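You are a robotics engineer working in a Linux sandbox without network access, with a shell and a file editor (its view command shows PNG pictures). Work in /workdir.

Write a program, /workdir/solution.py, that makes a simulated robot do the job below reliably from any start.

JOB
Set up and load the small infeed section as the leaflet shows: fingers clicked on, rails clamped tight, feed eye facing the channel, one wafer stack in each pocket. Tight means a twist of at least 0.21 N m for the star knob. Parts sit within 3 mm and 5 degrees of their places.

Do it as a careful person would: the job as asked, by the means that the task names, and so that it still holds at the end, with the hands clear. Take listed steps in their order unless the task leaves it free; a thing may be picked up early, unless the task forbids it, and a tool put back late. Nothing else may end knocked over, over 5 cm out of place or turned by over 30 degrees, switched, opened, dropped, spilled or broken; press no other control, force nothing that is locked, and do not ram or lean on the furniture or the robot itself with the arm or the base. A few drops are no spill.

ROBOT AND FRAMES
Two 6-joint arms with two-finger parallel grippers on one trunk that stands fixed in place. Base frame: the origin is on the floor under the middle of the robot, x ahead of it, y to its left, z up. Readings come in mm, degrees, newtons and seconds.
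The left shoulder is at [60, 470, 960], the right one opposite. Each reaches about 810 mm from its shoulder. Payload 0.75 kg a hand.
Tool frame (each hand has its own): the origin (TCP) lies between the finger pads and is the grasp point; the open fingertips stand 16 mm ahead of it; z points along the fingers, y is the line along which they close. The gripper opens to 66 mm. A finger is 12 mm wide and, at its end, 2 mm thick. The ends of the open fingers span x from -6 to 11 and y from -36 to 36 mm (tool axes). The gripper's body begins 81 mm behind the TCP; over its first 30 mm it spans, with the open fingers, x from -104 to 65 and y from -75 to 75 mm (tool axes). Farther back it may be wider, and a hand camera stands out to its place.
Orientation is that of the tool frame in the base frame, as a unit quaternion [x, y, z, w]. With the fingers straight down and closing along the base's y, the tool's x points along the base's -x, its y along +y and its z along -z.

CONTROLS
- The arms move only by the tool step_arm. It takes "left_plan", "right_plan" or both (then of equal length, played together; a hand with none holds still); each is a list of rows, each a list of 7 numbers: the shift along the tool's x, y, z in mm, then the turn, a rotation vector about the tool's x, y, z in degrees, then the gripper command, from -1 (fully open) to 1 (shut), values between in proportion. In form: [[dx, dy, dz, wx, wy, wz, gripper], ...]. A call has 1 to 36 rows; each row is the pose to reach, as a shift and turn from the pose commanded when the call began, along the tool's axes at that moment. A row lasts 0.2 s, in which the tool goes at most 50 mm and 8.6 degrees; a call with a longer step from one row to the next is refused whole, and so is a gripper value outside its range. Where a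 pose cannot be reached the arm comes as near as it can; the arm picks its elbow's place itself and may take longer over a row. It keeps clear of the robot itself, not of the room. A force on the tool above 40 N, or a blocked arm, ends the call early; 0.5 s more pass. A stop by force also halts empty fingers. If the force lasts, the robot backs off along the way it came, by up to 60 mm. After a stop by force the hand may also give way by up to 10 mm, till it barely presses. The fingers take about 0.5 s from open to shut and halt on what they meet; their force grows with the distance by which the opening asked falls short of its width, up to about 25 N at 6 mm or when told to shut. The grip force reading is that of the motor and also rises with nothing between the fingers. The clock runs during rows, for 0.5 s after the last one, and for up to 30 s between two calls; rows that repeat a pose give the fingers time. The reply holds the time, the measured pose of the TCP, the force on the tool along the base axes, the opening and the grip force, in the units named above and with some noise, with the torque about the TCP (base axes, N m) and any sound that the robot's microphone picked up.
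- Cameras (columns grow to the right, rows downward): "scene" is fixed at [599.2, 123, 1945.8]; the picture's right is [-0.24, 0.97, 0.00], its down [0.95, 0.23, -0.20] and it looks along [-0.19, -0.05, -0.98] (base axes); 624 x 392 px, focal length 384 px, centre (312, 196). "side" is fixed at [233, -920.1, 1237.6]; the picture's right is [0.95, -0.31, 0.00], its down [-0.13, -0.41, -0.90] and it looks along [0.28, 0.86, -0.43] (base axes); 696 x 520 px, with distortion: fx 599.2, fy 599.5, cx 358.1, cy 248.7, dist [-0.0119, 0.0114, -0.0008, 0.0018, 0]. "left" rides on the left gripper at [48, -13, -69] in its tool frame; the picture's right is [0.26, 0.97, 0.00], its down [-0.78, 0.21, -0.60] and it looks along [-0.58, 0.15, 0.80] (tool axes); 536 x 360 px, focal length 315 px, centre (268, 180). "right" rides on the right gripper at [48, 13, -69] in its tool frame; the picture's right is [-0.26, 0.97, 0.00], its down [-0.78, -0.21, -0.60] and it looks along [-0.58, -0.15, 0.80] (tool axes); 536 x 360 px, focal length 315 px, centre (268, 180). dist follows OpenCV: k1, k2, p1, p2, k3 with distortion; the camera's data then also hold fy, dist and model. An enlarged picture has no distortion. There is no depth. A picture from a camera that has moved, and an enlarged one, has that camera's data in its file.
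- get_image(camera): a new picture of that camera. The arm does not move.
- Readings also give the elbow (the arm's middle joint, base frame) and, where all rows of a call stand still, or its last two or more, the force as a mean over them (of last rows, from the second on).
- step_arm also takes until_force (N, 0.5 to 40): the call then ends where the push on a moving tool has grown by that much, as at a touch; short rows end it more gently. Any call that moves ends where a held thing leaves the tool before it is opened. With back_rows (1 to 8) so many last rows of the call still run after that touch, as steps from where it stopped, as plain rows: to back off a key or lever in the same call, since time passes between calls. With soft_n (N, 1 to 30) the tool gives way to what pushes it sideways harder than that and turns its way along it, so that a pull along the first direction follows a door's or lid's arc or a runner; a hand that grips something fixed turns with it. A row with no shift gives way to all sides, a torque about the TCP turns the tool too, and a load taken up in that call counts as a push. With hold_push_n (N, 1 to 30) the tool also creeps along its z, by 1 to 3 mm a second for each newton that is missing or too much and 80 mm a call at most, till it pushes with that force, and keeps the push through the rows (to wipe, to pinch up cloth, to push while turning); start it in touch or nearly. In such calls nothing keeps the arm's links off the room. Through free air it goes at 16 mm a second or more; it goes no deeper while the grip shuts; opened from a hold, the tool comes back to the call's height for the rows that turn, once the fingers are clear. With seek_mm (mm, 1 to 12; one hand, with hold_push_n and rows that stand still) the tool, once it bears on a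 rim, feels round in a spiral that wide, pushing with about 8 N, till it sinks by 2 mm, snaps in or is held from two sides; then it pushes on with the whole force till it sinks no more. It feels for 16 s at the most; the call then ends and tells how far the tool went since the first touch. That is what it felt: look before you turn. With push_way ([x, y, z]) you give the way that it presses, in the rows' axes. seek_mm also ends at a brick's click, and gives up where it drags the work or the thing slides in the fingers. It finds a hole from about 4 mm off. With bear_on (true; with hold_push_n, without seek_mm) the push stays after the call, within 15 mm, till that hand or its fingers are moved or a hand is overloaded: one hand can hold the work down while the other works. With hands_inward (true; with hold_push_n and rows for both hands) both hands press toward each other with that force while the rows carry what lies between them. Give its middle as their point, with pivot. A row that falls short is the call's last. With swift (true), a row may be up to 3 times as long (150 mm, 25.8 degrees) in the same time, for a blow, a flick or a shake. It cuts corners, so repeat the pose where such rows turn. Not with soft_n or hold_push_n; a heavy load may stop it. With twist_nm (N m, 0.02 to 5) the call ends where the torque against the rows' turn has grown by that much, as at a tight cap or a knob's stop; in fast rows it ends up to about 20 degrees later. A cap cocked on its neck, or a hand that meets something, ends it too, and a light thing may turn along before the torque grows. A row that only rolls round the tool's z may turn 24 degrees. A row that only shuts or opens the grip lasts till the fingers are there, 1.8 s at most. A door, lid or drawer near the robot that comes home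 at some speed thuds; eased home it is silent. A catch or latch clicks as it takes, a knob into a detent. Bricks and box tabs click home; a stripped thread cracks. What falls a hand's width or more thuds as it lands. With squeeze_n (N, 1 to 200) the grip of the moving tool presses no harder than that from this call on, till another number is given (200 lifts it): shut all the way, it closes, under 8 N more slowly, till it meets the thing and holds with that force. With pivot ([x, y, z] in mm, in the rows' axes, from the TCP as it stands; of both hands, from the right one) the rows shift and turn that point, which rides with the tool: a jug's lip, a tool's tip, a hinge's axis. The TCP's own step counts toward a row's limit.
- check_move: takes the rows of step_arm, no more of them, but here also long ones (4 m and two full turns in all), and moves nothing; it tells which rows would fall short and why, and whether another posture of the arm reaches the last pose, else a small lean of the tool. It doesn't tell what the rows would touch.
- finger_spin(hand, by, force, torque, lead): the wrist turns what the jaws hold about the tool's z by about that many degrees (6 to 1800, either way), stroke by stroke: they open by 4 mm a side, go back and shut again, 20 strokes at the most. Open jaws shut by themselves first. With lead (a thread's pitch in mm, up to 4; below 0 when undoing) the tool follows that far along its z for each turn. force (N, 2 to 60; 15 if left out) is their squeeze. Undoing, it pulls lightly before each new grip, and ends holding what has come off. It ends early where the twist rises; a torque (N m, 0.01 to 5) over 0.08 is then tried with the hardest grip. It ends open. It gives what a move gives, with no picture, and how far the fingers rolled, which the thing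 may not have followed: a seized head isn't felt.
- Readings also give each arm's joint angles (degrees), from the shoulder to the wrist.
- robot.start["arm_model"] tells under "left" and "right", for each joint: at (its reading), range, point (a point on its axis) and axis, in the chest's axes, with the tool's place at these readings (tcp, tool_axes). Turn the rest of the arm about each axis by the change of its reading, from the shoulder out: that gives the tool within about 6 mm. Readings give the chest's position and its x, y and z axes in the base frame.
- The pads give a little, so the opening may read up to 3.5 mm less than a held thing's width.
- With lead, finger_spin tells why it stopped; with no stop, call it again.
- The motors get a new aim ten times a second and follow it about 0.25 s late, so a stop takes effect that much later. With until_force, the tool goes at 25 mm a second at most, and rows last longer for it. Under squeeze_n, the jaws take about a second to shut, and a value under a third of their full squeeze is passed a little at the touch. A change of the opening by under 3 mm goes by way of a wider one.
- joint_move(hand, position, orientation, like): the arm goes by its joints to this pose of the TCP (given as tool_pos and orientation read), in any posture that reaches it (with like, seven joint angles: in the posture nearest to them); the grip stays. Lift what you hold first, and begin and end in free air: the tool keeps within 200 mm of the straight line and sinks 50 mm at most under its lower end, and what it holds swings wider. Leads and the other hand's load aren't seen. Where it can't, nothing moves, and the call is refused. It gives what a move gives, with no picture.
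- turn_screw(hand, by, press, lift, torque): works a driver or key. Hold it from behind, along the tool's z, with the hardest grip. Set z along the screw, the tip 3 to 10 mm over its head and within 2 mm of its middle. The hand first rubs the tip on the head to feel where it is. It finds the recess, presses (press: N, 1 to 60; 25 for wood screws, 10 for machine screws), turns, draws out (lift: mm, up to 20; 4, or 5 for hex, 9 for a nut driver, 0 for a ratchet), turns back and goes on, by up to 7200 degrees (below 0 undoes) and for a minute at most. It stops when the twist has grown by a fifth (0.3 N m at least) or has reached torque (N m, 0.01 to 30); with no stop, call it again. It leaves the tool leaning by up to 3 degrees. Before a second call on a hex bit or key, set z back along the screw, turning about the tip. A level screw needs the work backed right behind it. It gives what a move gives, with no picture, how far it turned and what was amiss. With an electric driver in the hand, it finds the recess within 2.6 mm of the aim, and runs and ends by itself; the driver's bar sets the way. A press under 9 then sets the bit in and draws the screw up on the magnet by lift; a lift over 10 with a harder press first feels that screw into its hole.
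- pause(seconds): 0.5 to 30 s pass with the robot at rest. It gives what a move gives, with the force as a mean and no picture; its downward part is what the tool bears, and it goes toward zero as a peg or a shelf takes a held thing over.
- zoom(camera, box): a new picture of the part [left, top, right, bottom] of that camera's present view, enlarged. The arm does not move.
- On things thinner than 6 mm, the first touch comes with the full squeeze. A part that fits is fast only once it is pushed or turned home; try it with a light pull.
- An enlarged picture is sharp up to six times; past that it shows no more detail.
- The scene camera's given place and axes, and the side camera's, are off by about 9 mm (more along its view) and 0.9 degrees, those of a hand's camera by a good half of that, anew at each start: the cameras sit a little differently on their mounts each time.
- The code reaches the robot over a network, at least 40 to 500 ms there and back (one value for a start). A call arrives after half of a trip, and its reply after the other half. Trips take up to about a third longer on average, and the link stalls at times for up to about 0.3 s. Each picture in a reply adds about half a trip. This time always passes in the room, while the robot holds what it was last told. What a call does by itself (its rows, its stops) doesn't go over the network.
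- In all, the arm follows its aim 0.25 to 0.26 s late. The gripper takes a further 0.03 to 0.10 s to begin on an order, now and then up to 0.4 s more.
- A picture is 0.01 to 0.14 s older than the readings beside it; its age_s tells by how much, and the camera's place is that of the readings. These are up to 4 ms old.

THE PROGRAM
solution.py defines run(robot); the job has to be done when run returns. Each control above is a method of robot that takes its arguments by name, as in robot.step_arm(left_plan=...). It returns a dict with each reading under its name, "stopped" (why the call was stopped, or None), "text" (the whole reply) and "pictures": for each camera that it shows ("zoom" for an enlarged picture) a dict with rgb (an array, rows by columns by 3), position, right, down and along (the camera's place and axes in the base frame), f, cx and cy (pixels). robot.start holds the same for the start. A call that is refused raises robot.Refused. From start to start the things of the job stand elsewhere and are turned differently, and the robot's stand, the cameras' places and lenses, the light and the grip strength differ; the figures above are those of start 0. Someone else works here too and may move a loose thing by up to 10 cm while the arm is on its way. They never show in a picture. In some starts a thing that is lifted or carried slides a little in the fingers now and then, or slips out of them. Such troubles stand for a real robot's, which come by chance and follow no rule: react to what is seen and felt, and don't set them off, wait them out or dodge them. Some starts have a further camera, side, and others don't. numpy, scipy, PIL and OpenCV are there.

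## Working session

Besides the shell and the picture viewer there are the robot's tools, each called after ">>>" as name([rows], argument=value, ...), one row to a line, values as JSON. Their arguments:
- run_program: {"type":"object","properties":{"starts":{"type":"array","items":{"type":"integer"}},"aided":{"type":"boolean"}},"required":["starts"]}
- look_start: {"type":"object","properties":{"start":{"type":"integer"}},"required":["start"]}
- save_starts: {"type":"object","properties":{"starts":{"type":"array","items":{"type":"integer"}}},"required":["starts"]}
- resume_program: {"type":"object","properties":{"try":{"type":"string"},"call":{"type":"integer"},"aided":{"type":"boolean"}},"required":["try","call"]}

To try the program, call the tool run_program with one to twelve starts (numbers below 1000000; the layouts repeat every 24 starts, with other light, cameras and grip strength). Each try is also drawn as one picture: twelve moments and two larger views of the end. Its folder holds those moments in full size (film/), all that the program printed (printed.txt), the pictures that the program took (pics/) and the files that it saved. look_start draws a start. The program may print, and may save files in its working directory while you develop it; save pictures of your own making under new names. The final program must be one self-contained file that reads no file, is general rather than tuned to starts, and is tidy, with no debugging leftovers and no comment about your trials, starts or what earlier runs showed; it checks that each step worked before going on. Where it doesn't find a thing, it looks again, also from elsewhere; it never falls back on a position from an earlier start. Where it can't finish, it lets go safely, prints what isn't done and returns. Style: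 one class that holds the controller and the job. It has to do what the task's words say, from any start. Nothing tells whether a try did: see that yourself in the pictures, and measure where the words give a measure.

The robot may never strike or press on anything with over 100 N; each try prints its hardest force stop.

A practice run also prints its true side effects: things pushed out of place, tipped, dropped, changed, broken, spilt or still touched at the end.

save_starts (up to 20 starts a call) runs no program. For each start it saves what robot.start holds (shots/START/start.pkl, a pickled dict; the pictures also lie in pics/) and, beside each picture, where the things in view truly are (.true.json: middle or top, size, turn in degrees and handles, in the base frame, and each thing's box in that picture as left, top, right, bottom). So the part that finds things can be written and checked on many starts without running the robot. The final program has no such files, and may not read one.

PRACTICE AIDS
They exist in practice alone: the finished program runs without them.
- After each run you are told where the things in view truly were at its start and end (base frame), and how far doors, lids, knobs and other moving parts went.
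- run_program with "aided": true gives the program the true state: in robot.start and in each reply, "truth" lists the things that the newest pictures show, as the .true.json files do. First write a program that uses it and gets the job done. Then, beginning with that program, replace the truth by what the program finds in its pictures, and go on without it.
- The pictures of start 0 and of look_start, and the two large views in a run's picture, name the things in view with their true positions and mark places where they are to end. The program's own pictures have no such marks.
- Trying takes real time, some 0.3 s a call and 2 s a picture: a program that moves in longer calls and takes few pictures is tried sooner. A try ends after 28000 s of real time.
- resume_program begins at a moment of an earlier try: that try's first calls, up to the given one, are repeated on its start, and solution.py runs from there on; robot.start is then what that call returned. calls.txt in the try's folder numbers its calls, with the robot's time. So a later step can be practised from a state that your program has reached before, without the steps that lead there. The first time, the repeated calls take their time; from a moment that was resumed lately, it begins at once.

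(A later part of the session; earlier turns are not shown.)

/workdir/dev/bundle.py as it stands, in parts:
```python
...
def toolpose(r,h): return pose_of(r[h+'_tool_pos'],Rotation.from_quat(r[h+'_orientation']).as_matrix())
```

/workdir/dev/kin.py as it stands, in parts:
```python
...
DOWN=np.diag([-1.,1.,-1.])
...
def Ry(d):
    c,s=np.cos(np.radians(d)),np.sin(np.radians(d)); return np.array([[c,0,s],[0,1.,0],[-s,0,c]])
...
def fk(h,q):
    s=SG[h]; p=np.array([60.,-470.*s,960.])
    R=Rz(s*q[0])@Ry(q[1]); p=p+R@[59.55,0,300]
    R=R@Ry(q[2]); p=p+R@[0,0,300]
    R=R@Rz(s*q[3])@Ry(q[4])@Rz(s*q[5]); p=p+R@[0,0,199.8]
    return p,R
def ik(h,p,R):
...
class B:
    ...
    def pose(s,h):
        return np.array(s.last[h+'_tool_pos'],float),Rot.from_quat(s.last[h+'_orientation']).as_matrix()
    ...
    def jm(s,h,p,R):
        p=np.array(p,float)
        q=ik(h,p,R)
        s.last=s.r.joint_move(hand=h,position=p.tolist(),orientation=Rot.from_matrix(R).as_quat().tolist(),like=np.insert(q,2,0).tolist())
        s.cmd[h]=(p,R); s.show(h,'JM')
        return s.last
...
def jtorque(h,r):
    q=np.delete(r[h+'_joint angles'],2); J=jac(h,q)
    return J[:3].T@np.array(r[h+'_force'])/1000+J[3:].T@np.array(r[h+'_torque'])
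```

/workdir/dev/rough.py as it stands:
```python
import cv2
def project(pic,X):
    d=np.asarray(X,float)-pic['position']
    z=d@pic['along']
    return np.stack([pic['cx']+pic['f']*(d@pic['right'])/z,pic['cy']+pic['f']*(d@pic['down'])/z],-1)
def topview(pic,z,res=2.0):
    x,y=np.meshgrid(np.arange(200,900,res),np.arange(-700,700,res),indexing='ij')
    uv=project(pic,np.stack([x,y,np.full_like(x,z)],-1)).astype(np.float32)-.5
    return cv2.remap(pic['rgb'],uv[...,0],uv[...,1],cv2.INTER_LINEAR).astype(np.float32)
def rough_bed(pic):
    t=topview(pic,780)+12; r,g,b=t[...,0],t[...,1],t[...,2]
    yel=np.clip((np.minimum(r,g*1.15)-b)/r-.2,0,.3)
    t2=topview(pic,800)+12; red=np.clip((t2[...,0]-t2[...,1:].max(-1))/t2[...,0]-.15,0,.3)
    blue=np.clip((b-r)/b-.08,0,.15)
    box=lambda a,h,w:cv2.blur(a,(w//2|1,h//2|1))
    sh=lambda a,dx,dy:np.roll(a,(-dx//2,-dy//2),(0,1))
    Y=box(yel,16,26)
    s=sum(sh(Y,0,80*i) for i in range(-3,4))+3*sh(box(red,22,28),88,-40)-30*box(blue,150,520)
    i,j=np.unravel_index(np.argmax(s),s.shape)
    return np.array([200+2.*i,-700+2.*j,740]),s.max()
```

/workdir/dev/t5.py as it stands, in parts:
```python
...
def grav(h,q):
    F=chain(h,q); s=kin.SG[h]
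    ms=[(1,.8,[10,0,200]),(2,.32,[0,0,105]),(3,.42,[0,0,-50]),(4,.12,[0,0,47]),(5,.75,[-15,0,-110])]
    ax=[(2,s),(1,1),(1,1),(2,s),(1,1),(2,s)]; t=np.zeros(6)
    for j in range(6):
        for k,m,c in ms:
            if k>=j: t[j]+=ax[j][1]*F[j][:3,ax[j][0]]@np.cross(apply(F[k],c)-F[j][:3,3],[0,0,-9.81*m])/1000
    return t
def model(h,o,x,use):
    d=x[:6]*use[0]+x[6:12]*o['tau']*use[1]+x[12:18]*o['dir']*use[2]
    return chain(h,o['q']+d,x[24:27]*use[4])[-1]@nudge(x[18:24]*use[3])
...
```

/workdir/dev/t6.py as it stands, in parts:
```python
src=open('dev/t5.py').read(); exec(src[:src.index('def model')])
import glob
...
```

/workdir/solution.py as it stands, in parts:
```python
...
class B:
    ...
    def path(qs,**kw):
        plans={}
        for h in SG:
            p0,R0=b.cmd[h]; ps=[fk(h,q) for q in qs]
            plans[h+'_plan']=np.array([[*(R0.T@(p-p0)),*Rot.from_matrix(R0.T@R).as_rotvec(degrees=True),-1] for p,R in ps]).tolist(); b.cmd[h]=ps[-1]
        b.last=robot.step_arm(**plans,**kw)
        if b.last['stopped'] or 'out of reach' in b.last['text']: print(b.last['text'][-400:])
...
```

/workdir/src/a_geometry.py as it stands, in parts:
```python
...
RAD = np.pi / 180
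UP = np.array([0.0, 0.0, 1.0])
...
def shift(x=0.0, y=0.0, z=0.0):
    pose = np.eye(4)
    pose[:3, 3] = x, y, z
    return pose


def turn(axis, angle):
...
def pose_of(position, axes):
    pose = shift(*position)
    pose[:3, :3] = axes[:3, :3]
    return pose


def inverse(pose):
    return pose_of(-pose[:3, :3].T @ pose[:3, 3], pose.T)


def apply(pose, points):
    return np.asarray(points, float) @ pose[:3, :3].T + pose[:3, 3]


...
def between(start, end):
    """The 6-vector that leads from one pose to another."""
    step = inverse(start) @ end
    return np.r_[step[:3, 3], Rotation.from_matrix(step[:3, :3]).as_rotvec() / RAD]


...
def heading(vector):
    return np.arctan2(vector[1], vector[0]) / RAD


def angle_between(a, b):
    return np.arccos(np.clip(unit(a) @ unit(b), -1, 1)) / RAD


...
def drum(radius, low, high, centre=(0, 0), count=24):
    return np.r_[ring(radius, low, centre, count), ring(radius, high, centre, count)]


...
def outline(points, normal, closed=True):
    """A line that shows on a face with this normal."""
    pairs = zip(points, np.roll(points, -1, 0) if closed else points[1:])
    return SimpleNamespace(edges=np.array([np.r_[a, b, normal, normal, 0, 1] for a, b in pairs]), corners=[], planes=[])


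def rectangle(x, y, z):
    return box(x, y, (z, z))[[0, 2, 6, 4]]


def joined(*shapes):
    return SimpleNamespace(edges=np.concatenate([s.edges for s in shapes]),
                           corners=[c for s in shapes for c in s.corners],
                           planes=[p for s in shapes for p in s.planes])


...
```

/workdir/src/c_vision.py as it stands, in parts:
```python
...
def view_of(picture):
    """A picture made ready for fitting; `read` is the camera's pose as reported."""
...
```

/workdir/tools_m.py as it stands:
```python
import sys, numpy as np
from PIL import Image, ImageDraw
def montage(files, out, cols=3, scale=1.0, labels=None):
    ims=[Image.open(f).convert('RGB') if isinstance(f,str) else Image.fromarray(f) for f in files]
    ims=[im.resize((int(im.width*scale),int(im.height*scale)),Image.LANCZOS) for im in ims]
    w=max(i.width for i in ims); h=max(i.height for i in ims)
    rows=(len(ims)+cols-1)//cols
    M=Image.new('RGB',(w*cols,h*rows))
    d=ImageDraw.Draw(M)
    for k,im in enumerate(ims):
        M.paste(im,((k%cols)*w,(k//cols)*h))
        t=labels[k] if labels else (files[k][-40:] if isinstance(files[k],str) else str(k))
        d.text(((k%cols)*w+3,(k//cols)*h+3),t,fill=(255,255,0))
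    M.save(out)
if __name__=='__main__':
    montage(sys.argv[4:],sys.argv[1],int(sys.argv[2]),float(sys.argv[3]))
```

```bash
cd /workdir && sed -n '/^def run/,$p' runs/007_start0/solution.py; cat dev/t1.py; python - <<'E'
import pickle
L=pickle.load(open('runs/007_start0/log.pkl','rb'))
for l in L[:40]:
    if l['kind']=='move': t=l['reply']
print(t['text']); print(t.keys())
s=pickle.load(open('shots/0/start.pkl','rb')); print(s.keys()); print(s['pictures']['side'].keys())
E
```

```text
def run(robot):
    b=B(robot); b.quiet=True
    park={h:fk(h,[-80,-15,110,0,85,0]) for h in SG}
    for h in SG:
        b.jm(h,*fk(h,[0,-15,100,0,90,0])); b.jm(h,*park[h])
    scene=b.pic('scene')
    c,_=rough_bed(scene)
    for y in (-420,-140,140,420):
        for x in (-120,120):
            b.zoom_at('scene',c+[x,y,20],3,scene)
    rng=np.random.default_rng(int(c[0]))
    for h in SG:
        s=SG[h]; n=0
        b.jm(h,*fk(h,[0,-15,100,0,90,0]))
        while n<26:
            p=c+[rng.uniform(-260,20),-s*rng.uniform(20,420),rng.uniform(135,300)]
            R=Rz(rng.uniform(-50,50))@lean(h,p,rng.uniform(-25,45),rng.uniform(-150,150))
            q=ik(h,p,R)
            if q is None or q[2]<25 or abs(q[3])>80 or abs(q[5])>165 or not 20<q[4]<120: continue
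            if (p+R@[-130,0,-100])[2]<880: continue
            cam=campose(h,p,R)
            X=c+np.array([[-46,-s*156,70],[46,-s*156,70],[-74,-s*260,45],[74,-s*260,45],[0,-s*240,40],[0,-s*80,40]])
            uv=project(cam,X)
            ok=((X-cam['position'])@cam['along']>50)&(uv[:,0]>20)&(uv[:,0]<516)&(uv[:,1]>20)&((uv[:,1]<130)|((abs(uv[:,0]-268)<80)&(uv[:,1]<340)))
            if ok.sum()<5: continue
            try: b.jm(h,p,R)
            except robot.Refused as e: print(e); continue
            b.pic(h); n+=1
        b.jm(h,*fk(h,[0,-15,100,0,90,0]))
        b.jm(h,[520,-s*560,880],DOWN)
        for g in (-1,-.4,0,.5,.72,1):
            b.move(h,g=g,hold=2); b.pic(h)
        b.move(h,g=-1)
        b.jm(h,*fk(h,[0,-15,100,0,90,0])); b.jm(h,*park[h])
    b.save()
import pickle,time,sys
for f in('src/a_geometry.py','src/c_vision.py','dev/bed0.py'): exec(open(f).read())
sys.path[:0]=['.','dev']
from tools_m import montage
import kin
np.set_printoptions(precision=2,suppress=True,linewidth=200)
exec(open('dev/rough.py').read())
BED=bed_shape(G0); out={}
for st in (0,6,12,15):
    L=[e for e in pickle.load(open(f'runs/007_start{st}/log.pkl','rb')) if e['kind']=='pic']
    c,_=rough_bed(L[0]['pic']); ims=[];lab=[];t=time.time()
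    for k,e in enumerate(L):
        if not(9<=k<35 or 41<=k<67): continue
        h=e['cam']; v=view_of(e['pic']); r=e['reply']
        tool=pose_of(r[h+'_tool_pos'],Rotation.from_quat(r[h+'_orientation']).as_matrix())
        B=shift(*c)
        fit=search(v,BED,inverse(v.read)@B,spread((10,10,6),2.5,inverse(B)@tool))
        cam=B@inverse(fit.pose); true=cam@inverse(v.read)@tool
        out[st,k]=fit
        if st==0: print(k,h,round(fit.support,2),true[:3,3]-tool[:3,3],between(tool,true)[3:],np.delete(r[h+'_joint angles'],2))
        ims.append(draw(v,[fit])); lab.append(f'{k} {fit.support:.2f}')
    print(time.time()-t,np.sort([out[a].support for a in out if a[0]==st])[[0,1,2,5,10,26]])
    if st==0: montage(ims[::4][:12],'tmp/m1.png',4,.9,lab[::4])
pickle.dump(out,open('tmp/fits.pkl','wb'))
time_s: 40.8
left_tool_pos: [453.7, 301.7, 945.7]
left_orientation: [0.583, 0.758, 0.117, 0.267]
left_force: [-11.0, 4.0, 0.5]
left_torque: [0.08, 0.33, 0.16]
left_opening: 66.0
left_gripper_force: 0.1
left_joint angles: [26.4, -0.2, 0.0, 119.9, -15.0, 28.0, -37.6]
left_elbow: [111.9, 444.0, 1260.0]
right_tool_pos: [108.6, -743.9, 1035.8]
right_orientation: [0.642, 0.767, 0.004, -0.004]
right_force: [-0.2, 0.8, 0.3]
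right_torque: [0.06, 0.01, 0.02]
right_opening: 66.0
right_gripper_force: 0.0
right_joint angles: [-80.0, -14.6, 0.0, 110.3, 0.0, 85.0, -0.1]
right_elbow: [56.9, -452.1, 1265.0]
chest position: [0.1, -0.0, 960.0]
chest axes: [[1.0, 0.0, 0.0], [0.0, 1.0, 0.0], [0.0, 0.0, 1.0]]
dict_keys(['stopped', 'text', 'time_s', 'left_tool_pos', 'left_orientation', 'left_force', 'left_torque', 'left_opening', 'left_gripper_force', 'left_joint angles', 'left_elbow', 'right_tool_pos', 'right_orientation', 'right_force', 'right_torque', 'right_opening', 'right_gripper_force', 'right_joint angles', 'right_elbow', 'chest position', 'chest axes', 'truth'])
dict_keys(['stopped', 'text', 'time_s', 'left_tool_pos', 'left_orientation', 'left_force', 'left_torque', 'left_opening', 'left_gripper_force', 'left_joint angles', 'left_elbow', 'right_tool_pos', 'right_orientation', 'right_force', 'right_torque', 'right_opening', 'right_gripper_force', 'right_joint angles', 'right_elbow', 'chest position', 'chest axes', 'pictures', 'arm_model'])
dict_keys(['position', 'right', 'down', 'along', 'f', 'cx', 'cy', 'fy', 'dist', 'model', 'age_s', 'rgb'])
```

```bash
cd /workdir && python - <<'E'
import pickle
from tools_m import montage
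L=pickle.load(open('runs/006_start0/log.pkl','rb'))
P=[l['pic']['rgb'] for l in L if l['kind']=='pic']; print(len(P),[l['cam'] for l in L if l['kind']=='pic'])
montage(P[-6:],'tmp/m1.png',3,0.8)
E
```

```text
21 ['side', 'right', 'side', 'right', 'side', 'side', 'side', 'side', 'scene', 'scene', 'scene', 'scene', 'scene', 'scene', 'scene', 'side', 'side', 'side', 'side', 'side', 'side']
```

View /workdir/tmp/m1.png

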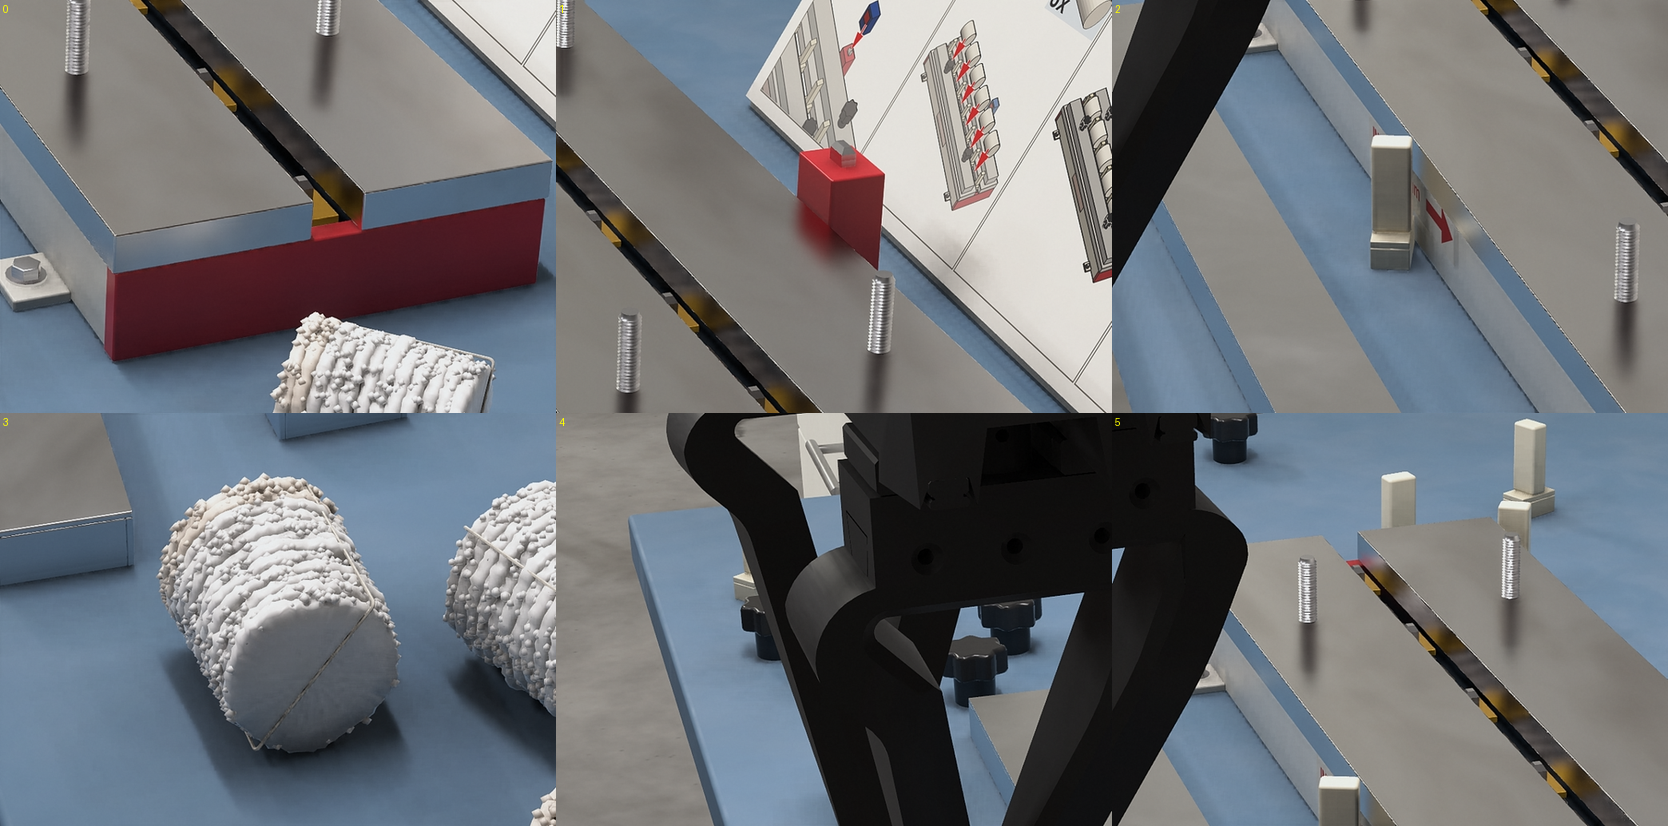

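```bash
cd /workdir && cat > dev/t7.py <<'E'
src=open('dev/t5.py').read(); exec(src[:src.index('def model')])
for st in (0,6,12,15):
    L=[e for e in pickle.load(open(f'runs/007_start{st}/log.pkl','rb')) if e['kind']=='move']
    for h in ('left','right'):
        X=[]
        for e in L:
            if e['h']!=h: continue
            r=e['reply']; T=toolpose(r,h); q=kin.ik(h,T[:3,3],T[:3,:3]); qc=kin.ik(h,*e['cmd'])
            X.append((q-qc,grav(h,q),kin.jtorque(h,r)))
        dq,g,t=np.array(X).transpose(1,0,2); o=[]
        for j in range(6):
            A=np.c_[dq[:,j],g[:,j]]; c=np.linalg.solve(A.T@A+1e-3*np.eye(2),A.T@t[:,j]); o.append('%s %.2f/%.2f'%(np.array2string(c,precision=2),np.std(A@c-t[:,j]),np.std(t[:,j])))
        print(st,h[0],' | '.join(o))
E
python dev/t7.py; grep -rh "joints allow" runs/*/printed.txt | head -3; cat runs/008_start0/out.txt | head -50 | cut -c1-220
```

```text
0 l [1. 0.] 0.44/0.46 | [0.07 0.15] 0.99/1.09 | [ 6.32 -0.37] 1.69/3.67 | [-0.1   0.13] 0.23/0.23 | [-2.05  2.57] 2.09/2.17 | [ 0.01 -1.03] 0.05/0.06
0 r [1.13 0.  ] 0.48/0.53 | [-0.06  0.05] 1.40/1.41 | [ 7.3  -0.66] 1.74/3.59 | [ 0.14 -0.25] 0.19/0.20 | [-1.35 -1.9 ] 2.28/2.42 | [0.09 0.62] 0.04/0.05
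6 l [0.51 0.  ] 0.57/0.58 | [-0.16  0.15] 1.26/1.34 | [ 7.5  -0.57] 1.58/3.95 | [-0.03 -0.26] 0.23/0.23 | [-4.02  1.42] 2.28/2.54 | [0.06 0.93] 0.04/0.05
6 r [0.38 0.  ] 0.38/0.39 | [-0.06  0.12] 0.83/0.86 | [ 7.81 -0.62] 1.19/3.69 | [-0.15 -0.79] 0.22/0.25 | [-1.99  1.46] 2.23/2.27 | [ 0.03 -0.44] 0.04/0.04
12 l [1. 0.] 0.44/0.49 | [-0.41  0.14] 0.89/1.01 | [ 5.13 -0.33] 2.49/3.73 | [-0.02 -0.04] 0.22/0.22 | [-2.14  1.99] 2.39/2.49 | [ 0.07 -0.25] 0.05/0.06
12 r [0.74 0.  ] 0.47/0.48 | [-0.17  0.16] 0.89/0.96 | [ 7.34 -0.68] 1.51/4.00 | [ 0.13 -0.94] 0.22/0.23 | [-1.71  0.54] 2.44/2.50 | [ 0.03 -0.33] 0.05/0.05
15 l [0.27 0.  ] 0.50/0.50 | [0.   0.08] 0.92/0.96 | [ 6.5  -0.53] 1.43/3.39 | [-0.1 -0.3] 0.21/0.22 | [-3.5   2.78] 1.94/2.15 | [0.06 0.36] 0.04/0.04
15 r [0.87 0.  ] 0.34/0.39 | [-0.31  0.11] 0.73/0.84 | [ 7.01 -0.5 ] 1.53/3.75 | [-0.29 -0.08] 0.22/0.24 | [-0.99 -2.88] 2.15/2.30 | [ 0.01 -0.54] 0.04/0.04
left joints allow a turn about the tool's z of: [190.0, -160.0]
right joints allow a turn about the tool's z of: [120.0, -220.0]
chest axes: [[1.0, 0.0, 0.0], [0.0, 1.0, 0.0], [0.0, 0.0, 1.0]] dict_keys(['stopped', 'text', 'time_s', 'left_tool_pos', 'left_orientation', 'left_force', 'left_torque', 'left_opening', 'left_gripper_force', 'left_joint angles', 'left_elbow', 'right_tool_pos', 'right_orientation', 'right_force', 'right_torque', 'right_opening', 'right_gripper_force', 'right_joint angles', 'right_elbow', 'right hand out of reach, approached as far as the arm can', "right joints allow a turn about the tool's z of", 'chest position', 'chest axes', 'truth', 'pictures'])
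[ 45.1   41.79  76.61 -52.48  39.16  80.64]
up [-5.2  6.2 -1.7] [-0.2   2.8   1.11 -0.06 -0.7   0.12]
down20 [ 0.4  2.  -4. ] [-0.3   0.41 -0.11  0.68 -0.06 -0.74]
down20 [-1.   2.4 -4.2] [-0.1   0.11  0.39  0.28 -0.06 -0.24]
down20 [-0.7  2.4 -4.6] [-0.1   0.21  0.19  0.38  0.04 -0.14]
down20 [-2.2  3.3 -3.8] [-0.1  -0.09  0.79  0.18 -0.06  0.16]
down20 [-3.1  2.7 -5.9] [-0.    0.21  0.39  0.68  0.44 -0.44]
up [-6.1  4.5 -1.3] [-0.    2.9   0.91 -0.06 -0.3   0.22]
down5 [-1.   1.2 -5.2] [-0.    0.41 -0.01  0.38  0.04 -0.24]
down5 [-1.   1.6 -4.2] [-0.    0.31  0.09  0.48  0.24 -0.24]
down5 [-0.9  0.7 -4.4] [-0.    0.41 -0.11  0.58  0.14 -0.54]
down5 [-0.9  0.8 -3.4] [-0.    0.31 -0.11  0.68  0.24 -0.54]
down5 [-1.2  1.2 -2.9] [-0.    0.11  0.09  0.58  0.24 -0.54]
up [-3.6  3.9  0.2] [-0.1   3.1   0.21  0.44 -0.3  -0.68]
down1.5 [-1.1  2.4 -5.4] [-0.1   0.41  0.09  0.48  0.14 -0.44]
down1.5 [-1.4  1.5 -3. ] [-0.    0.11  0.19  0.48  0.14 -0.34]
down1.5 [-2.   1.9 -6.7] [-0.    0.41  0.29  0.38  0.04 -0.34]
down1.5 [-1.4  1.4 -4.4] [-0.    0.21  0.19  0.38  0.14 -0.34]
down1.5 [-1.4  1.5 -4.6] [-0.    0.31  0.09  0.48  0.24 -0.34]
zero [-1.5  1.5 -5.7] [-0.    0.41  0.09  0.48  0.24 -0.34]
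zero [-1.6  1.6 -6. ] [-0.    0.41  0.09  0.48  0.14 -0.34]
zero [-1.7  1.5 -6.5] [-0.    0.41  0.19  0.48  0.14 -0.34]
zero [-1.8  1.6 -6.8] [-0.    0.41  0.19  0.48  0.14 -0.34]
tiny [-1.9  1.7 -7. ] [-0.    0.51  0.19  0.48  0.14 -0.34]
tiny [-1.9  1.8 -7.3] [-0.    0.51  0.19  0.48  0.14 -0.34]
tiny [-2.   1.8 -7.5] [-0.    0.51  0.19  0.48  0.14 -0.34]
tiny [-2.   1.9 -7.7] [-0.    0.51  0.29  0.48  0.14 -0.34]
tiny [-2.1  1.9 -8. ] [-0.    0.51  0.29  0.48  0.14 -0.34]
```

```bash
cd /workdir && cat > src/b_arm.py <<'E'
# ---------------------------------------------------------------------------- the arms

HANDS = {"left": -1, "right": 1}
JOINT_LIMITS = np.array([[-170, -98, 22, -168, 8, -168], [170, 66, 172, 168, 121, 168]])
JOINT_AXES = "zyyzyz"
LINKS = [shift(), shift(), shift(59.55, 0, 300), shift(z=300), shift(), shift(z=199.7)]
LINK_MASSES = [(0.0, (0, 0, 0)), (0.8, (10, 0, 200)), (0.32, (0, 0, 105)), (0.42, (0, 0, -50)), (0.12, (0, 0, 47)),
               (0.75, (-15, 0, -110))]
GIVE = np.array([0.3, 0.33, 0.33, 2.0, 1.0, 2.0])  # degrees by which each joint yields to 1 N m


def shoulder(hand):
    return np.array([60.0, -470.0 * HANDS[hand], 960.0])


def link_frames(hand, joints):
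    """The frame of each link; the last one is the tool's."""
    frames = [shift(*shoulder(hand))]
    for link, axis, angle in zip(LINKS, JOINT_AXES, joints):
        frames.append(frames[-1] @ link @ turn(axis, angle * (HANDS[hand] if axis == "z" else 1)))
    return frames[1:]


def tool_pose(hand, joints):
    return link_frames(hand, joints)[-1]


def joints_for(hand, pose):
    """Joint angles for a tool pose, elbow up. Beyond reach, the arm points at it stretched."""
    wrist = pose[:3, 3] - LINKS[5][2, 3] * pose[:3, 2] - shoulder(hand)
    upper, fore, crank = np.linalg.norm(LINKS[2][:3, 3]), LINKS[3][2, 3], heading(LINKS[2][[2, 0], 3])
    bend = np.arccos(np.clip((wrist @ wrist - upper ** 2 - fore ** 2) / (2 * upper * fore), -1, 1))
    lean = heading([wrist[2], np.hypot(*wrist[:2])]) - heading([upper + fore * np.cos(bend), fore * np.sin(bend)])
    rest = (turn("z", heading(wrist)) @ turn("y", lean + bend / RAD)).T @ pose
    return np.array([HANDS[hand] * heading(wrist), lean - crank, bend / RAD + crank, HANDS[hand] * heading(rest[:, 2]),
                     angle_between(rest[:3, 2], UP), HANDS[hand] * heading([-rest[2, 0], rest[2, 1]])])


def joint_room(joints):
    """How far the joints are from their nearest limit."""
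    return float(np.min([joints - JOINT_LIMITS[0], JOINT_LIMITS[1] - joints]))


def joint_lines(hand, frames):
    axes = [HANDS[hand] * frame[:3, 2] if axis == "z" else frame[:3, 1] for frame, axis in zip(frames, JOINT_AXES)]
    return np.array([frame[:3, 3] for frame in frames]), np.array(axes)


def joint_rates(hand, joints):
    """The tool's shift and turn, in base axes, for one degree of each joint."""
    frames = link_frames(hand, joints)
    origins, axes = joint_lines(hand, frames)
    return np.r_[np.cross(axes, frames[-1][:3, 3] - origins).T * RAD, axes.T]


def weight_torques(hand, joints):
    frames = link_frames(hand, joints)
    origins, axes = joint_lines(hand, frames)
    masses = np.array([mass for mass, _ in LINK_MASSES])[:, None]
    moments = masses * [apply(frame, middle) for frame, (_, middle) in zip(frames, LINK_MASSES)]
    levers = np.cumsum(moments[::-1], 0)[::-1] - np.cumsum(masses[::-1], 0)[::-1] * origins
    return (axes * np.cross(levers, -9.81e-3 * UP)).sum(1)


def dead_band(hand, joints):
    """A joint rests anywhere in a band round its command: the band's middle (the sag) and its half width."""
    torques = weight_torques(hand, joints)
    return (torques * [0, 0.184, 0.1, 0.7, 0.33, 0],
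            np.array([0.13, 0.5 + 0.085 * abs(torques[1]), 0.37, 0.17, 0.24, 0.17]))


def jaw_lines(opening):
    """The jaws' edges that the hand's own camera sees, in the tool frame."""
    lines = ([[-17, 4.25, -28], [-1.5, -0.05, 14.9], [8.2, 0.07, 15.15]], [[8.2, 1.8, 15.15], [16.95, 20.55, -28]],
             [[-7.1, 4.3, -28], [2, 1.85, -2.5], [7.1, 4.3, -28]])
    return joined(*(outline((np.array(line) + [0, opening / 2, 0]) * [1, side, 1], -UP, False)
                    for line in lines for side in (-1, 1)))


def jaw_bodies(opening):
    blade = np.r_[rectangle((-1.5, 8.2), (0, 1.8), 15.2), rectangle((-17, 18), (4.2, 20.6), -28),
                  rectangle((-29, 21), (7.3, 26), -60)]
    knuckle = drum(10, 5, 27, (17.5, -47), 12)[:, [0, 2, 1]]
    return [(body + [0, opening / 2, 0]) * [1, side, 1] for body in (blade, knuckle) for side in (-1, 1)]


E
python - <<'E'
import pickle,numpy as np
for f in('src/a_geometry.py','src/b_arm.py'): exec(open(f).read())
np.set_printoptions(precision=2,suppress=True,linewidth=200)
s=pickle.load(open('shots/0/start.pkl','rb'))
for h in HANDS:
    T=pose_of(s[h+'_tool_pos'],Rotation.from_quat(s[h+'_orientation']).as_matrix()); q=joints_for(h,T); print(q,s[h+'_joint angles'],between(T,tool_pose(h,q)),weight_torques(h,q))
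    q=np.array([30,20,80,-40,50,60.]); print(joints_for(h,tool_pose(h,q)))
g,m,obs=pickle.load(open('tmp/bed.pkl','rb')); print({k:round(v,2) for k,v in g.items()})
E
python - <<'E'
import pickle,sys
sys.path.insert(0,'/workdir')
from tools_m import montage
import glob
L=pickle.load(open('/workdir/runs/006_start0/log.pkl','rb'))
P=[l['pic']['rgb'] for l in L if l['kind']=='pic']
montage(P[:6],'/workdir/tmp/m1.png',3,0.8)
E
```

```text
[ 49.26   1.15  78.4   -0.04 101.03  49.14] [49.3, 1.1, 0.0, 78.4, 0.0, 101.0, 49.2] [-0. -0.  0.  0. -0. -0.] [ 0.    5.07  3.92  0.08  0.07 -0.  ]
[ 30.  20.  80. -40.  50.  60.]
[61.16 22.28 58.59  0.13 99.85 61.07] [61.2, 22.3, 0.0, 58.6, 0.1, 99.9, 61.0] [ 0. -0.  0.  0.  0. -0.] [ 0.    7.25  3.91  0.09  0.04 -0.  ]
[ 30.  20.  80. -40.  50.  60.]
{'W': np.float64(74.75), 'Lh': 260, 'H': np.float64(44.21), 'slot': np.float64(7.88), 'Hp': np.float64(30.91), 'sx': np.float64(46.61), 'sy': np.float64(156.55), 'sh': np.float64(72.21), 'pitch': np.float64(79.64), 'ph': np.float64(28.69), 'px': np.float64(86.67), 'py': np.float64(-39.43), 'pH': np.float64(61.12), 'pw': np.float64(10.6), 'pl': np.float64(14.22), 'p0': np.float64(0.36), 'Wb': np.float64(73.29), 'Lb': np.float64(260.04), 'cw': np.float64(7.54), 'cl': np.float64(13.62), 'sr': np.float64(3.43), 'ty': np.float64(206.3), 'tw': np.float64(9.13), 'tx': np.float64(92.76), 'th': np.float64(3.21), 'cap': np.float64(252.13), 'pegh': np.float64(34.81), 'pegw': np.float64(2.74), 'epw': np.float64(1.05), 'epl': np.float64(5.34), 'eph': np.float64(65.76)}
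```

View /workdir/tmp/m1.png

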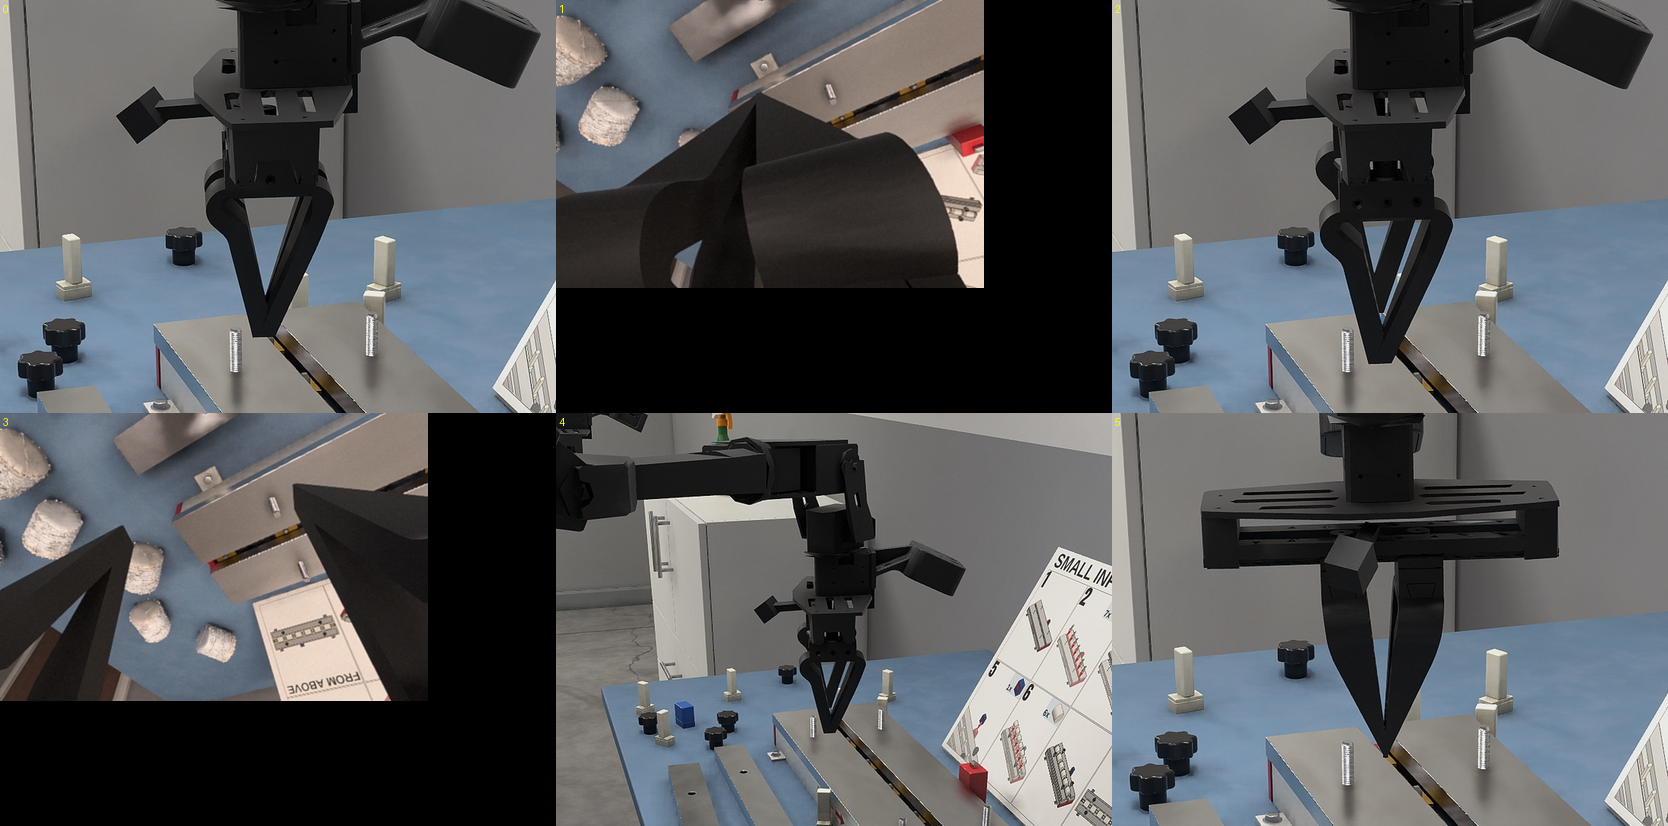

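```bash
cd /workdir && cat runs/003_start0/pics/003_right.json; echo; cat runs/003_start0/pics/004_zoom.json; echo; grep -n zoom runs/003_start0/calls.txt | head -3; python - <<'E'
import pickle,numpy as np
for f in('src/a_geometry.py','src/b_arm.py','src/c_vision.py'): exec(open(f).read())
np.set_printoptions(precision=3,suppress=True,linewidth=200)
for st in (0,1,2,7):
  s=pickle.load(open(f'shots/{st}/start.pkl','rb'))
  for h in HANDS:
    T=pose_of(s[h+'_tool_pos'],Rotation.from_quat(s[h+'_orientation']).as_matrix()); p=s['pictures'][h]; M=inverse(T)@view_of(p).read
    print(st,h,between(np.eye(4),M),p['f'],p['cx'],p['cy'],p['rgb'].shape,p.get('dist'))
print(s['left_orientation'],s['left_tool_pos'],p['position'],p['right'])
for st in range(20):
  s=pickle.load(open(f'shots/{st}/start.pkl','rb')); print(st,[(k,p['rgb'].shape[:2],round(p['f']),'dist' in p) for k,p in s['pictures'].items()],np.round(s['pictures']['scene']['position']),np.round(s['pictures']['side']['position']))
E
```

```text
{"position": [340.2, -23.7, 1118.6], "right": [0.2525, 0.9662, 0.0513], "down": [0.6559, -0.2098, 0.7251], "along": [0.7114, -0.1495, -0.6868], "f": 315.4, "cx": 268.0, "cy": 180.0, "age_s": 0.026}
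{"position": [340.3, -23.7, 1118.6], "right": [0.2526, 0.9662, 0.0514], "down": [0.6558, -0.2099, 0.7251], "along": [0.7114, -0.1495, -0.6868], "f": 1261.6, "cx": 592.0, "cy": 480.0, "age_s": 0.049}
4:4 3.6 s zoom
5:5 3.9 s zoom
6:6 4.1 s zoom
0 left [ 48.19  -12.642 -69.215 -31.215 -24.1    72.366] 315.4 268.0 180.0 (360, 536, 3) None
0 right [ 47.435  12.095 -69.847 -25.732 -33.542 100.762] 315.4 268.0 180.0 (360, 536, 3) None
1 left [ 47.897 -13.021 -69.477 -31.132 -23.91   72.472] 315.4 268.0 180.0 (360, 536, 3) None
1 right [ 47.32   13.201 -69.853 -25.729 -33.35  100.777] 315.4 268.0 180.0 (360, 536, 3) None
2 left [ 47.43  -12.617 -69.274 -31.173 -23.928  72.354] 315.4 268.0 180.0 (360, 536, 3) None
2 right [ 48.338  12.45  -70.369 -25.723 -33.363 100.733] 315.4 268.0 180.0 (360, 536, 3) None
7 left [ 48.269 -12.279 -69.195 -31.089 -24.004  72.339] 315.4 268.0 180.0 (360, 536, 3) None
7 right [ 47.638  12.05  -70.27  -25.622 -33.387 100.784] 315.4 268.0 180.0 (360, 536, 3) None
[0.001, 1.0, 0.003, -0.005] [376.0, 251.6, 1027.5] [ 304.   -31.  1051.4] [ 0.254  0.967 -0.015]
0 [('scene', (392, 624), 384, False), ('right', (360, 536), 315, False), ('left', (360, 536), 315, False), ('side', (520, 696), 599, True)] [ 599.  123. 1946.] [ 233. -920. 1238.]
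1 [('scene', (392, 624), 370, False), ('right', (360, 536), 315, False), ('left', (360, 536), 315, False), ('side', (520, 696), 575, True)] [ 195. -110. 1911.] [  70. -930. 1273.]
2 [('scene', (392, 624), 538, False), ('right', (360, 536), 315, False), ('left', (360, 536), 315, False), ('side', (520, 696), 653, True)] [  40. -100. 2284.] [  188. -1005.  1163.]
3 [('scene', (392, 624), 496, False), ('right', (360, 536), 315, False), ('left', (360, 536), 315, False), ('side', (520, 696), 606, True)] [ 165. -135. 1922.] [   6.  924. 1261.]
4 [('scene', (392, 624), 447, False), ('right', (360, 536), 315, False), ('left', (360, 536), 315, False), ('side', (520, 696), 680, True)] [ 129.  427. 2190.] [   0.  855. 1259.]
5 [('scene', (392, 624), 333, False), ('right', (360, 536), 315, False), ('left', (360, 536), 315, False), ('side', (520, 696), 637, True)] [ 319.  427. 1853.] [ 173. -888. 1090.]
6 [('scene', (392, 624), 390, False), ('right', (360, 536), 315, False), ('left', (360, 536), 315, False), ('side', (520, 696), 604, True)] [ 515.   23. 1999.] [   77. -1013.  1302.]
7 [('scene', (392, 624), 335, False), ('right', (360, 536), 315, False), ('left', (360, 536), 315, False), ('side', (520, 696), 649, True)] [ 278.  343. 1884.] [  81. -901. 1141.]
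8 [('scene', (392, 624), 387, False), ('right', (360, 536), 315, False), ('left', (360, 536), 315, False), ('side', (520, 696), 673, True)] [ 184. -136. 1940.] [ 133.  979. 1130.]
9 [('scene', (392, 624), 538, False), ('right', (360, 536), 315, False), ('left', (360, 536), 315, False), ('side', (520, 696), 623, True)] [  45.   19. 2267.] [ 145.  962. 1281.]
10 [('scene', (392, 624), 442, False), ('right', (360, 536), 315, False), ('left', (360, 536), 315, False), ('side', (520, 696), 713, True)] [ 180.  -32. 1932.] [  209. -1208.  1354.]
11 [('scene', (392, 624), 478, False), ('right', (360, 536), 315, False), ('left', (360, 536), 315, False), ('side', (520, 696), 650, True)] [  22.  205. 2308.] [ 134.  992. 1202.]
12 [('scene', (392, 624), 409, False), ('right', (360, 536), 315, False), ('left', (360, 536), 315, False), ('side', (520, 696), 648, True)] [ 582. -173. 1972.] [   90. -1072.  1151.]
13 [('scene', (392, 624), 462, False), ('right', (360, 536), 315, False), ('left', (360, 536), 315, False), ('side', (520, 696), 605, True)] [ 568.  -16. 1931.] [ 146. -951. 1217.]
14 [('scene', (392, 624), 400, False), ('right', (360, 536), 315, False), ('left', (360, 536), 315, False), ('side', (520, 696), 683, True)] [ 605.  -50. 1980.] [ 255. 1119. 1127.]
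15 [('scene', (392, 624), 430, False), ('right', (360, 536), 315, False), ('left', (360, 536), 315, False), ('side', (520, 696), 616, True)] [ 805. -812. 1477.] [  60. -959. 1271.]
16 [('scene', (392, 624), 538, False), ('right', (360, 536), 315, False), ('left', (360, 536), 315, False), ('side', (520, 696), 597, True)] [  52.   58. 2262.] [  68. -892. 1330.]
17 [('scene', (392, 624), 448, False), ('right', (360, 536), 315, False), ('left', (360, 536), 315, False), ('side', (520, 696), 568, True)] [  71. -265. 1895.] [ 200.  837. 1298.]
18 [('scene', (392, 624), 538, False), ('right', (360, 536), 315, False), ('left', (360, 536), 315, False), ('side', (520, 696), 681, True)] [ 493.  -91. 2293.] [  89.  859. 1133.]
19 [('scene', (392, 624), 433, False), ('right', (360, 536), 315, False), ('left', (360, 536), 315, False), ('side', (520, 696), 625, True)] [ 695. -820. 1599.] [  107. -1022.  1277.]
```

```bash
cd /workdir && python - <<'E'
import pickle,numpy as np
for f in('src/a_geometry.py','src/b_arm.py','src/c_vision.py'): exec(open(f).read())
np.set_printoptions(precision=2,suppress=True,linewidth=200)
for st in (0,6,12,15):
  L=[e for e in pickle.load(open(f'runs/007_start{st}/log.pkl','rb')) if e['kind']=='pic']
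  for h in HANDS:
    X=[]
    for e in L:
        if e['cam']!=h: continue
        s=e['reply'];p=e['pic']
        T=pose_of(s[h+'_tool_pos'],Rotation.from_quat(s[h+'_orientation']).as_matrix()); M=inverse(T)@pose_of(p['position'],Rotation.from_matrix(np.c_[p['right'],p['down'],p['along']]).as_matrix())
        X.append(between(np.eye(4),M))
    print(st,h,np.median(X,0),np.std(X,0),np.median(X[-5:],0))
E
```

```text
0 left [ 48.06 -12.56 -69.45 -31.17 -24.06  72.44] [0.28 0.4  0.22 0.11 0.1  0.12] [ 48.06 -12.58 -69.4  -31.19 -24.13  72.43]
0 right [ 47.4   12.2  -70.11 -25.68 -33.46 100.78] [0.62 0.44 0.42 0.11 0.07 0.11] [ 47.09  12.03 -70.05 -25.77 -33.47 100.76]
6 left [ 48.05 -12.61 -69.47 -31.12 -23.94  72.41] [0.34 0.36 0.24 0.07 0.09 0.08] [ 47.98 -12.21 -69.22 -31.16 -23.89  72.42]
6 right [ 47.64  12.06 -70.32 -25.65 -33.31 100.79] [0.6  0.41 0.2  0.1  0.11 0.11] [ 47.53  12.04 -70.22 -25.63 -33.34 100.78]
12 left [ 47.86 -12.77 -69.35 -31.19 -23.98  72.41] [0.22 0.3  0.23 0.06 0.08 0.08] [ 47.8  -12.55 -69.22 -31.21 -24.    72.39]
12 right [ 47.5   12.33 -69.89 -25.72 -33.37 100.77] [0.41 0.61 0.24 0.08 0.1  0.11] [ 47.51  12.28 -70.1  -25.72 -33.37 100.78]
15 left [ 47.7  -12.61 -69.35 -31.18 -23.98  72.35] [0.27 0.29 0.22 0.07 0.07 0.09] [ 47.58 -12.6  -69.34 -31.19 -24.05  72.36]
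15 right [ 47.83  13.04 -70.04 -25.72 -33.33 100.73] [0.36 0.25 0.24 0.07 0.08 0.07] [ 47.98  12.97 -70.19 -25.72 -33.39 100.75]
```

```bash
cd /workdir && cat dev/kin.py > solution.py && cat >> solution.py <<'E'
def run(robot):
    b=B(robot); b.quiet=True; out=open('out.txt','w'); h='left'
    def P(*a): print(*a,file=out,flush=True)
    b.jm(h,*fk(h,[0,-15,100,0,90,0]))
    def path(qs,**kw):
        p0,R0=b.cmd[h]; ps=[fk(h,q) for q in qs]
        rows=np.array([[*(R0.T@(p-p0)),*Rot.from_matrix(R0.T@R).as_rotvec(degrees=True),-1] for p,R in ps]).tolist(); b.cmd[h]=ps[-1]
        b.last=robot.step_arm(left_plan=rows,**kw)
        if b.last['stopped'] or 'out of reach' in b.last['text']: P(b.last['text'][-400:])
    now=lambda:ik(h,*b.pose(h))
    p=np.array([560,130,900.]); R=Ry(-30)@DOWN; q=ik(h,p,R); P(q)
    b.jm(h,p,R); half=np.array([.13,1.25,.37,.17,.24,.17]); mid=np.array([0,1.62,.38,0,.1,0])
    q=now(); path([q-mid]); P('relax',now()-q)
    for sg in (1,-1):
        q=now(); path([q-mid])
        for k in range(22):
            d=sg*(half+(k-3)*.05); path([q-mid+d]); P('ramp %.2f'%((k-3)*.05),sg*(now()-q),b.last['time_s'])
    rng=np.random.default_rng(0); q0=ik(h,p,R)
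    for mode in ('plain','dither','dither2','dither_all','backoff'):
        E=[];X=[]
        for k in range(10):
            q=q0+rng.normal(size=6)*.3; s=np.sign(q-now())
            if mode=='plain': L=[q-mid+s*half]*3+[q-mid]
            if mode=='dither': L=[q-mid+(half+[.25,0,.3,.6,.6,.6])*(-1)**i*(1-i/12)*[1,0,1,1,1,1]+s*half*[0,1,0,0,0,0] for i in range(12)]+[q-mid]
            if mode=='dither2': L=[q-mid+(half+[.25,0,.3,.6,.6,.6])*(-1)**(i//2)*(1-i//2/12)*[1,0,1,1,1,1]+s*half*[0,1,0,0,0,0] for i in range(24)]+[q-mid]
            if mode=='dither_all': L=[q-mid+(half+[.25,.5,.3,.6,.6,.6])*(-1)**i*(1-i/30) for i in range(24)]+[q-mid]
            if mode=='backoff': L=[q-mid-half-1]*3+[q-mid+half-1+i/8 for i in range(9)]+[q-mid+half]*2+[q-mid]
            path(L); E.append(now()-q); X.append(b.pose(h)[0]-fk(h,q)[0])
        P(mode,np.mean(E,0),np.std(E,0),'xyz',np.mean(X,0),np.std(X,0))
    for d in (0,2,10):
        t=b.last['time_s']; p1=b.pose(h)[0]; b.jm(h,b.cmd[h][0]+[0,d,0],b.cmd[h][1]); P('jm',d,b.last['time_s']-t,b.pose(h)[0]-p1)
    p1=b.pose(h)[0]
    for k in range(3): b.last=robot.pause(seconds=5); P('pause',b.pose(h)[0]-p1)
E
```

```text
(no output)
```

>>> run_program(starts=[0])

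```text
start 0: the program crashed; ended at 150 s after 80 calls; force stops 0; side effects: none; picture: runs/011_start0/film.png
truly, at the start (base frame, mm): short guide rail middle [377.0, -34.0, 749.0], turned -94.0 degrees; short guide rail middle [459.0, 10.0, 749.0], turned -90.0 degrees; small wafer stack middle [578.0, -315.0, 764.0], turned -43.0 degrees; small wafer stack middle [478.0, -369.0, 764.0], turned 111.0 degrees; small wafer stack middle [448.0, -478.0, 764.0], turned -47.0 degrees; small wafer stack middle [405.0, -347.0, 764.0], turned -89.0 degrees; small wafer stack middle [774.0, -312.0, 764.0], turned -152.0 degrees; small wafer stack middle [673.0, -373.0, 764.0], turned -14.0 degrees; pusher finger middle [655.0, 353.0, 764.0], turned -80.0 degrees; pusher finger middle [517.0, 495.0, 764.0], turned 12.0 degrees; pusher finger middle [747.0, 413.0, 764.0], turned 25.0 degrees; pusher finger middle [694.0, 295.0, 764.0], turned 61.0 degrees; pusher finger middle [378.0, 474.0, 764.0], turned -145.0 degrees; pusher finger middle [387.0, 337.0, 764.0], turned 129.0 degrees; pusher finger middle [520.0, 16.0, 764.0], turned 68.0 degrees; star knob middle [373.0, 389.0, 753.0], turned 138.0 degrees
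truly, at the end (base frame, mm): short guide rail middle [377.0, -34.0, 749.0], turned -94.0 degrees; short guide rail middle [459.0, 10.0, 749.0], turned -90.0 degrees; small wafer stack middle [578.0, -315.0, 764.0], turned -43.0 degrees; small wafer stack middle [478.0, -369.0, 764.0], turned 111.0 degrees; small wafer stack middle [448.0, -478.0, 764.0], turned -47.0 degrees; small wafer stack middle [405.0, -347.0, 764.0], turned -89.0 degrees; small wafer stack middle [774.0, -312.0, 764.0], turned -152.0 degrees; small wafer stack middle [673.0, -373.0, 764.0], turned -14.0 degrees; pusher finger middle [655.0, 353.0, 764.0], turned -80.0 degrees; pusher finger middle [517.0, 495.0, 764.0], turned 12.0 degrees; pusher finger middle [747.0, 413.0, 764.0], turned 25.0 degrees; pusher finger middle [694.0, 295.0, 764.0], turned 61.0 degrees; pusher finger middle [378.0, 474.0, 764.0], turned -145.0 degrees; pusher finger middle [387.0, 337.0, 764.0], turned 129.0 degrees; pusher finger middle [520.0, 16.0, 764.0], turned 68.0 degrees; star knob middle [373.0, 389.0, 753.0], turned 138.0 degrees
Traceback (most recent call last):
  File "solution.py", line 114, in run
    path(L); E.append(now()-q); X.append(b.pose(h)[0]-fk(h,q)[0])
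    ~~~~^^^
  File "solution.py", line 94, in path
    b.last=robot.step_arm(left_plan=rows,**kw)
           ~~~~~~~~~~~~~~^^^^^^^^^^^^^^^^^^^^^
Refused: row 2 steps farther than a row can; nothing moved
```

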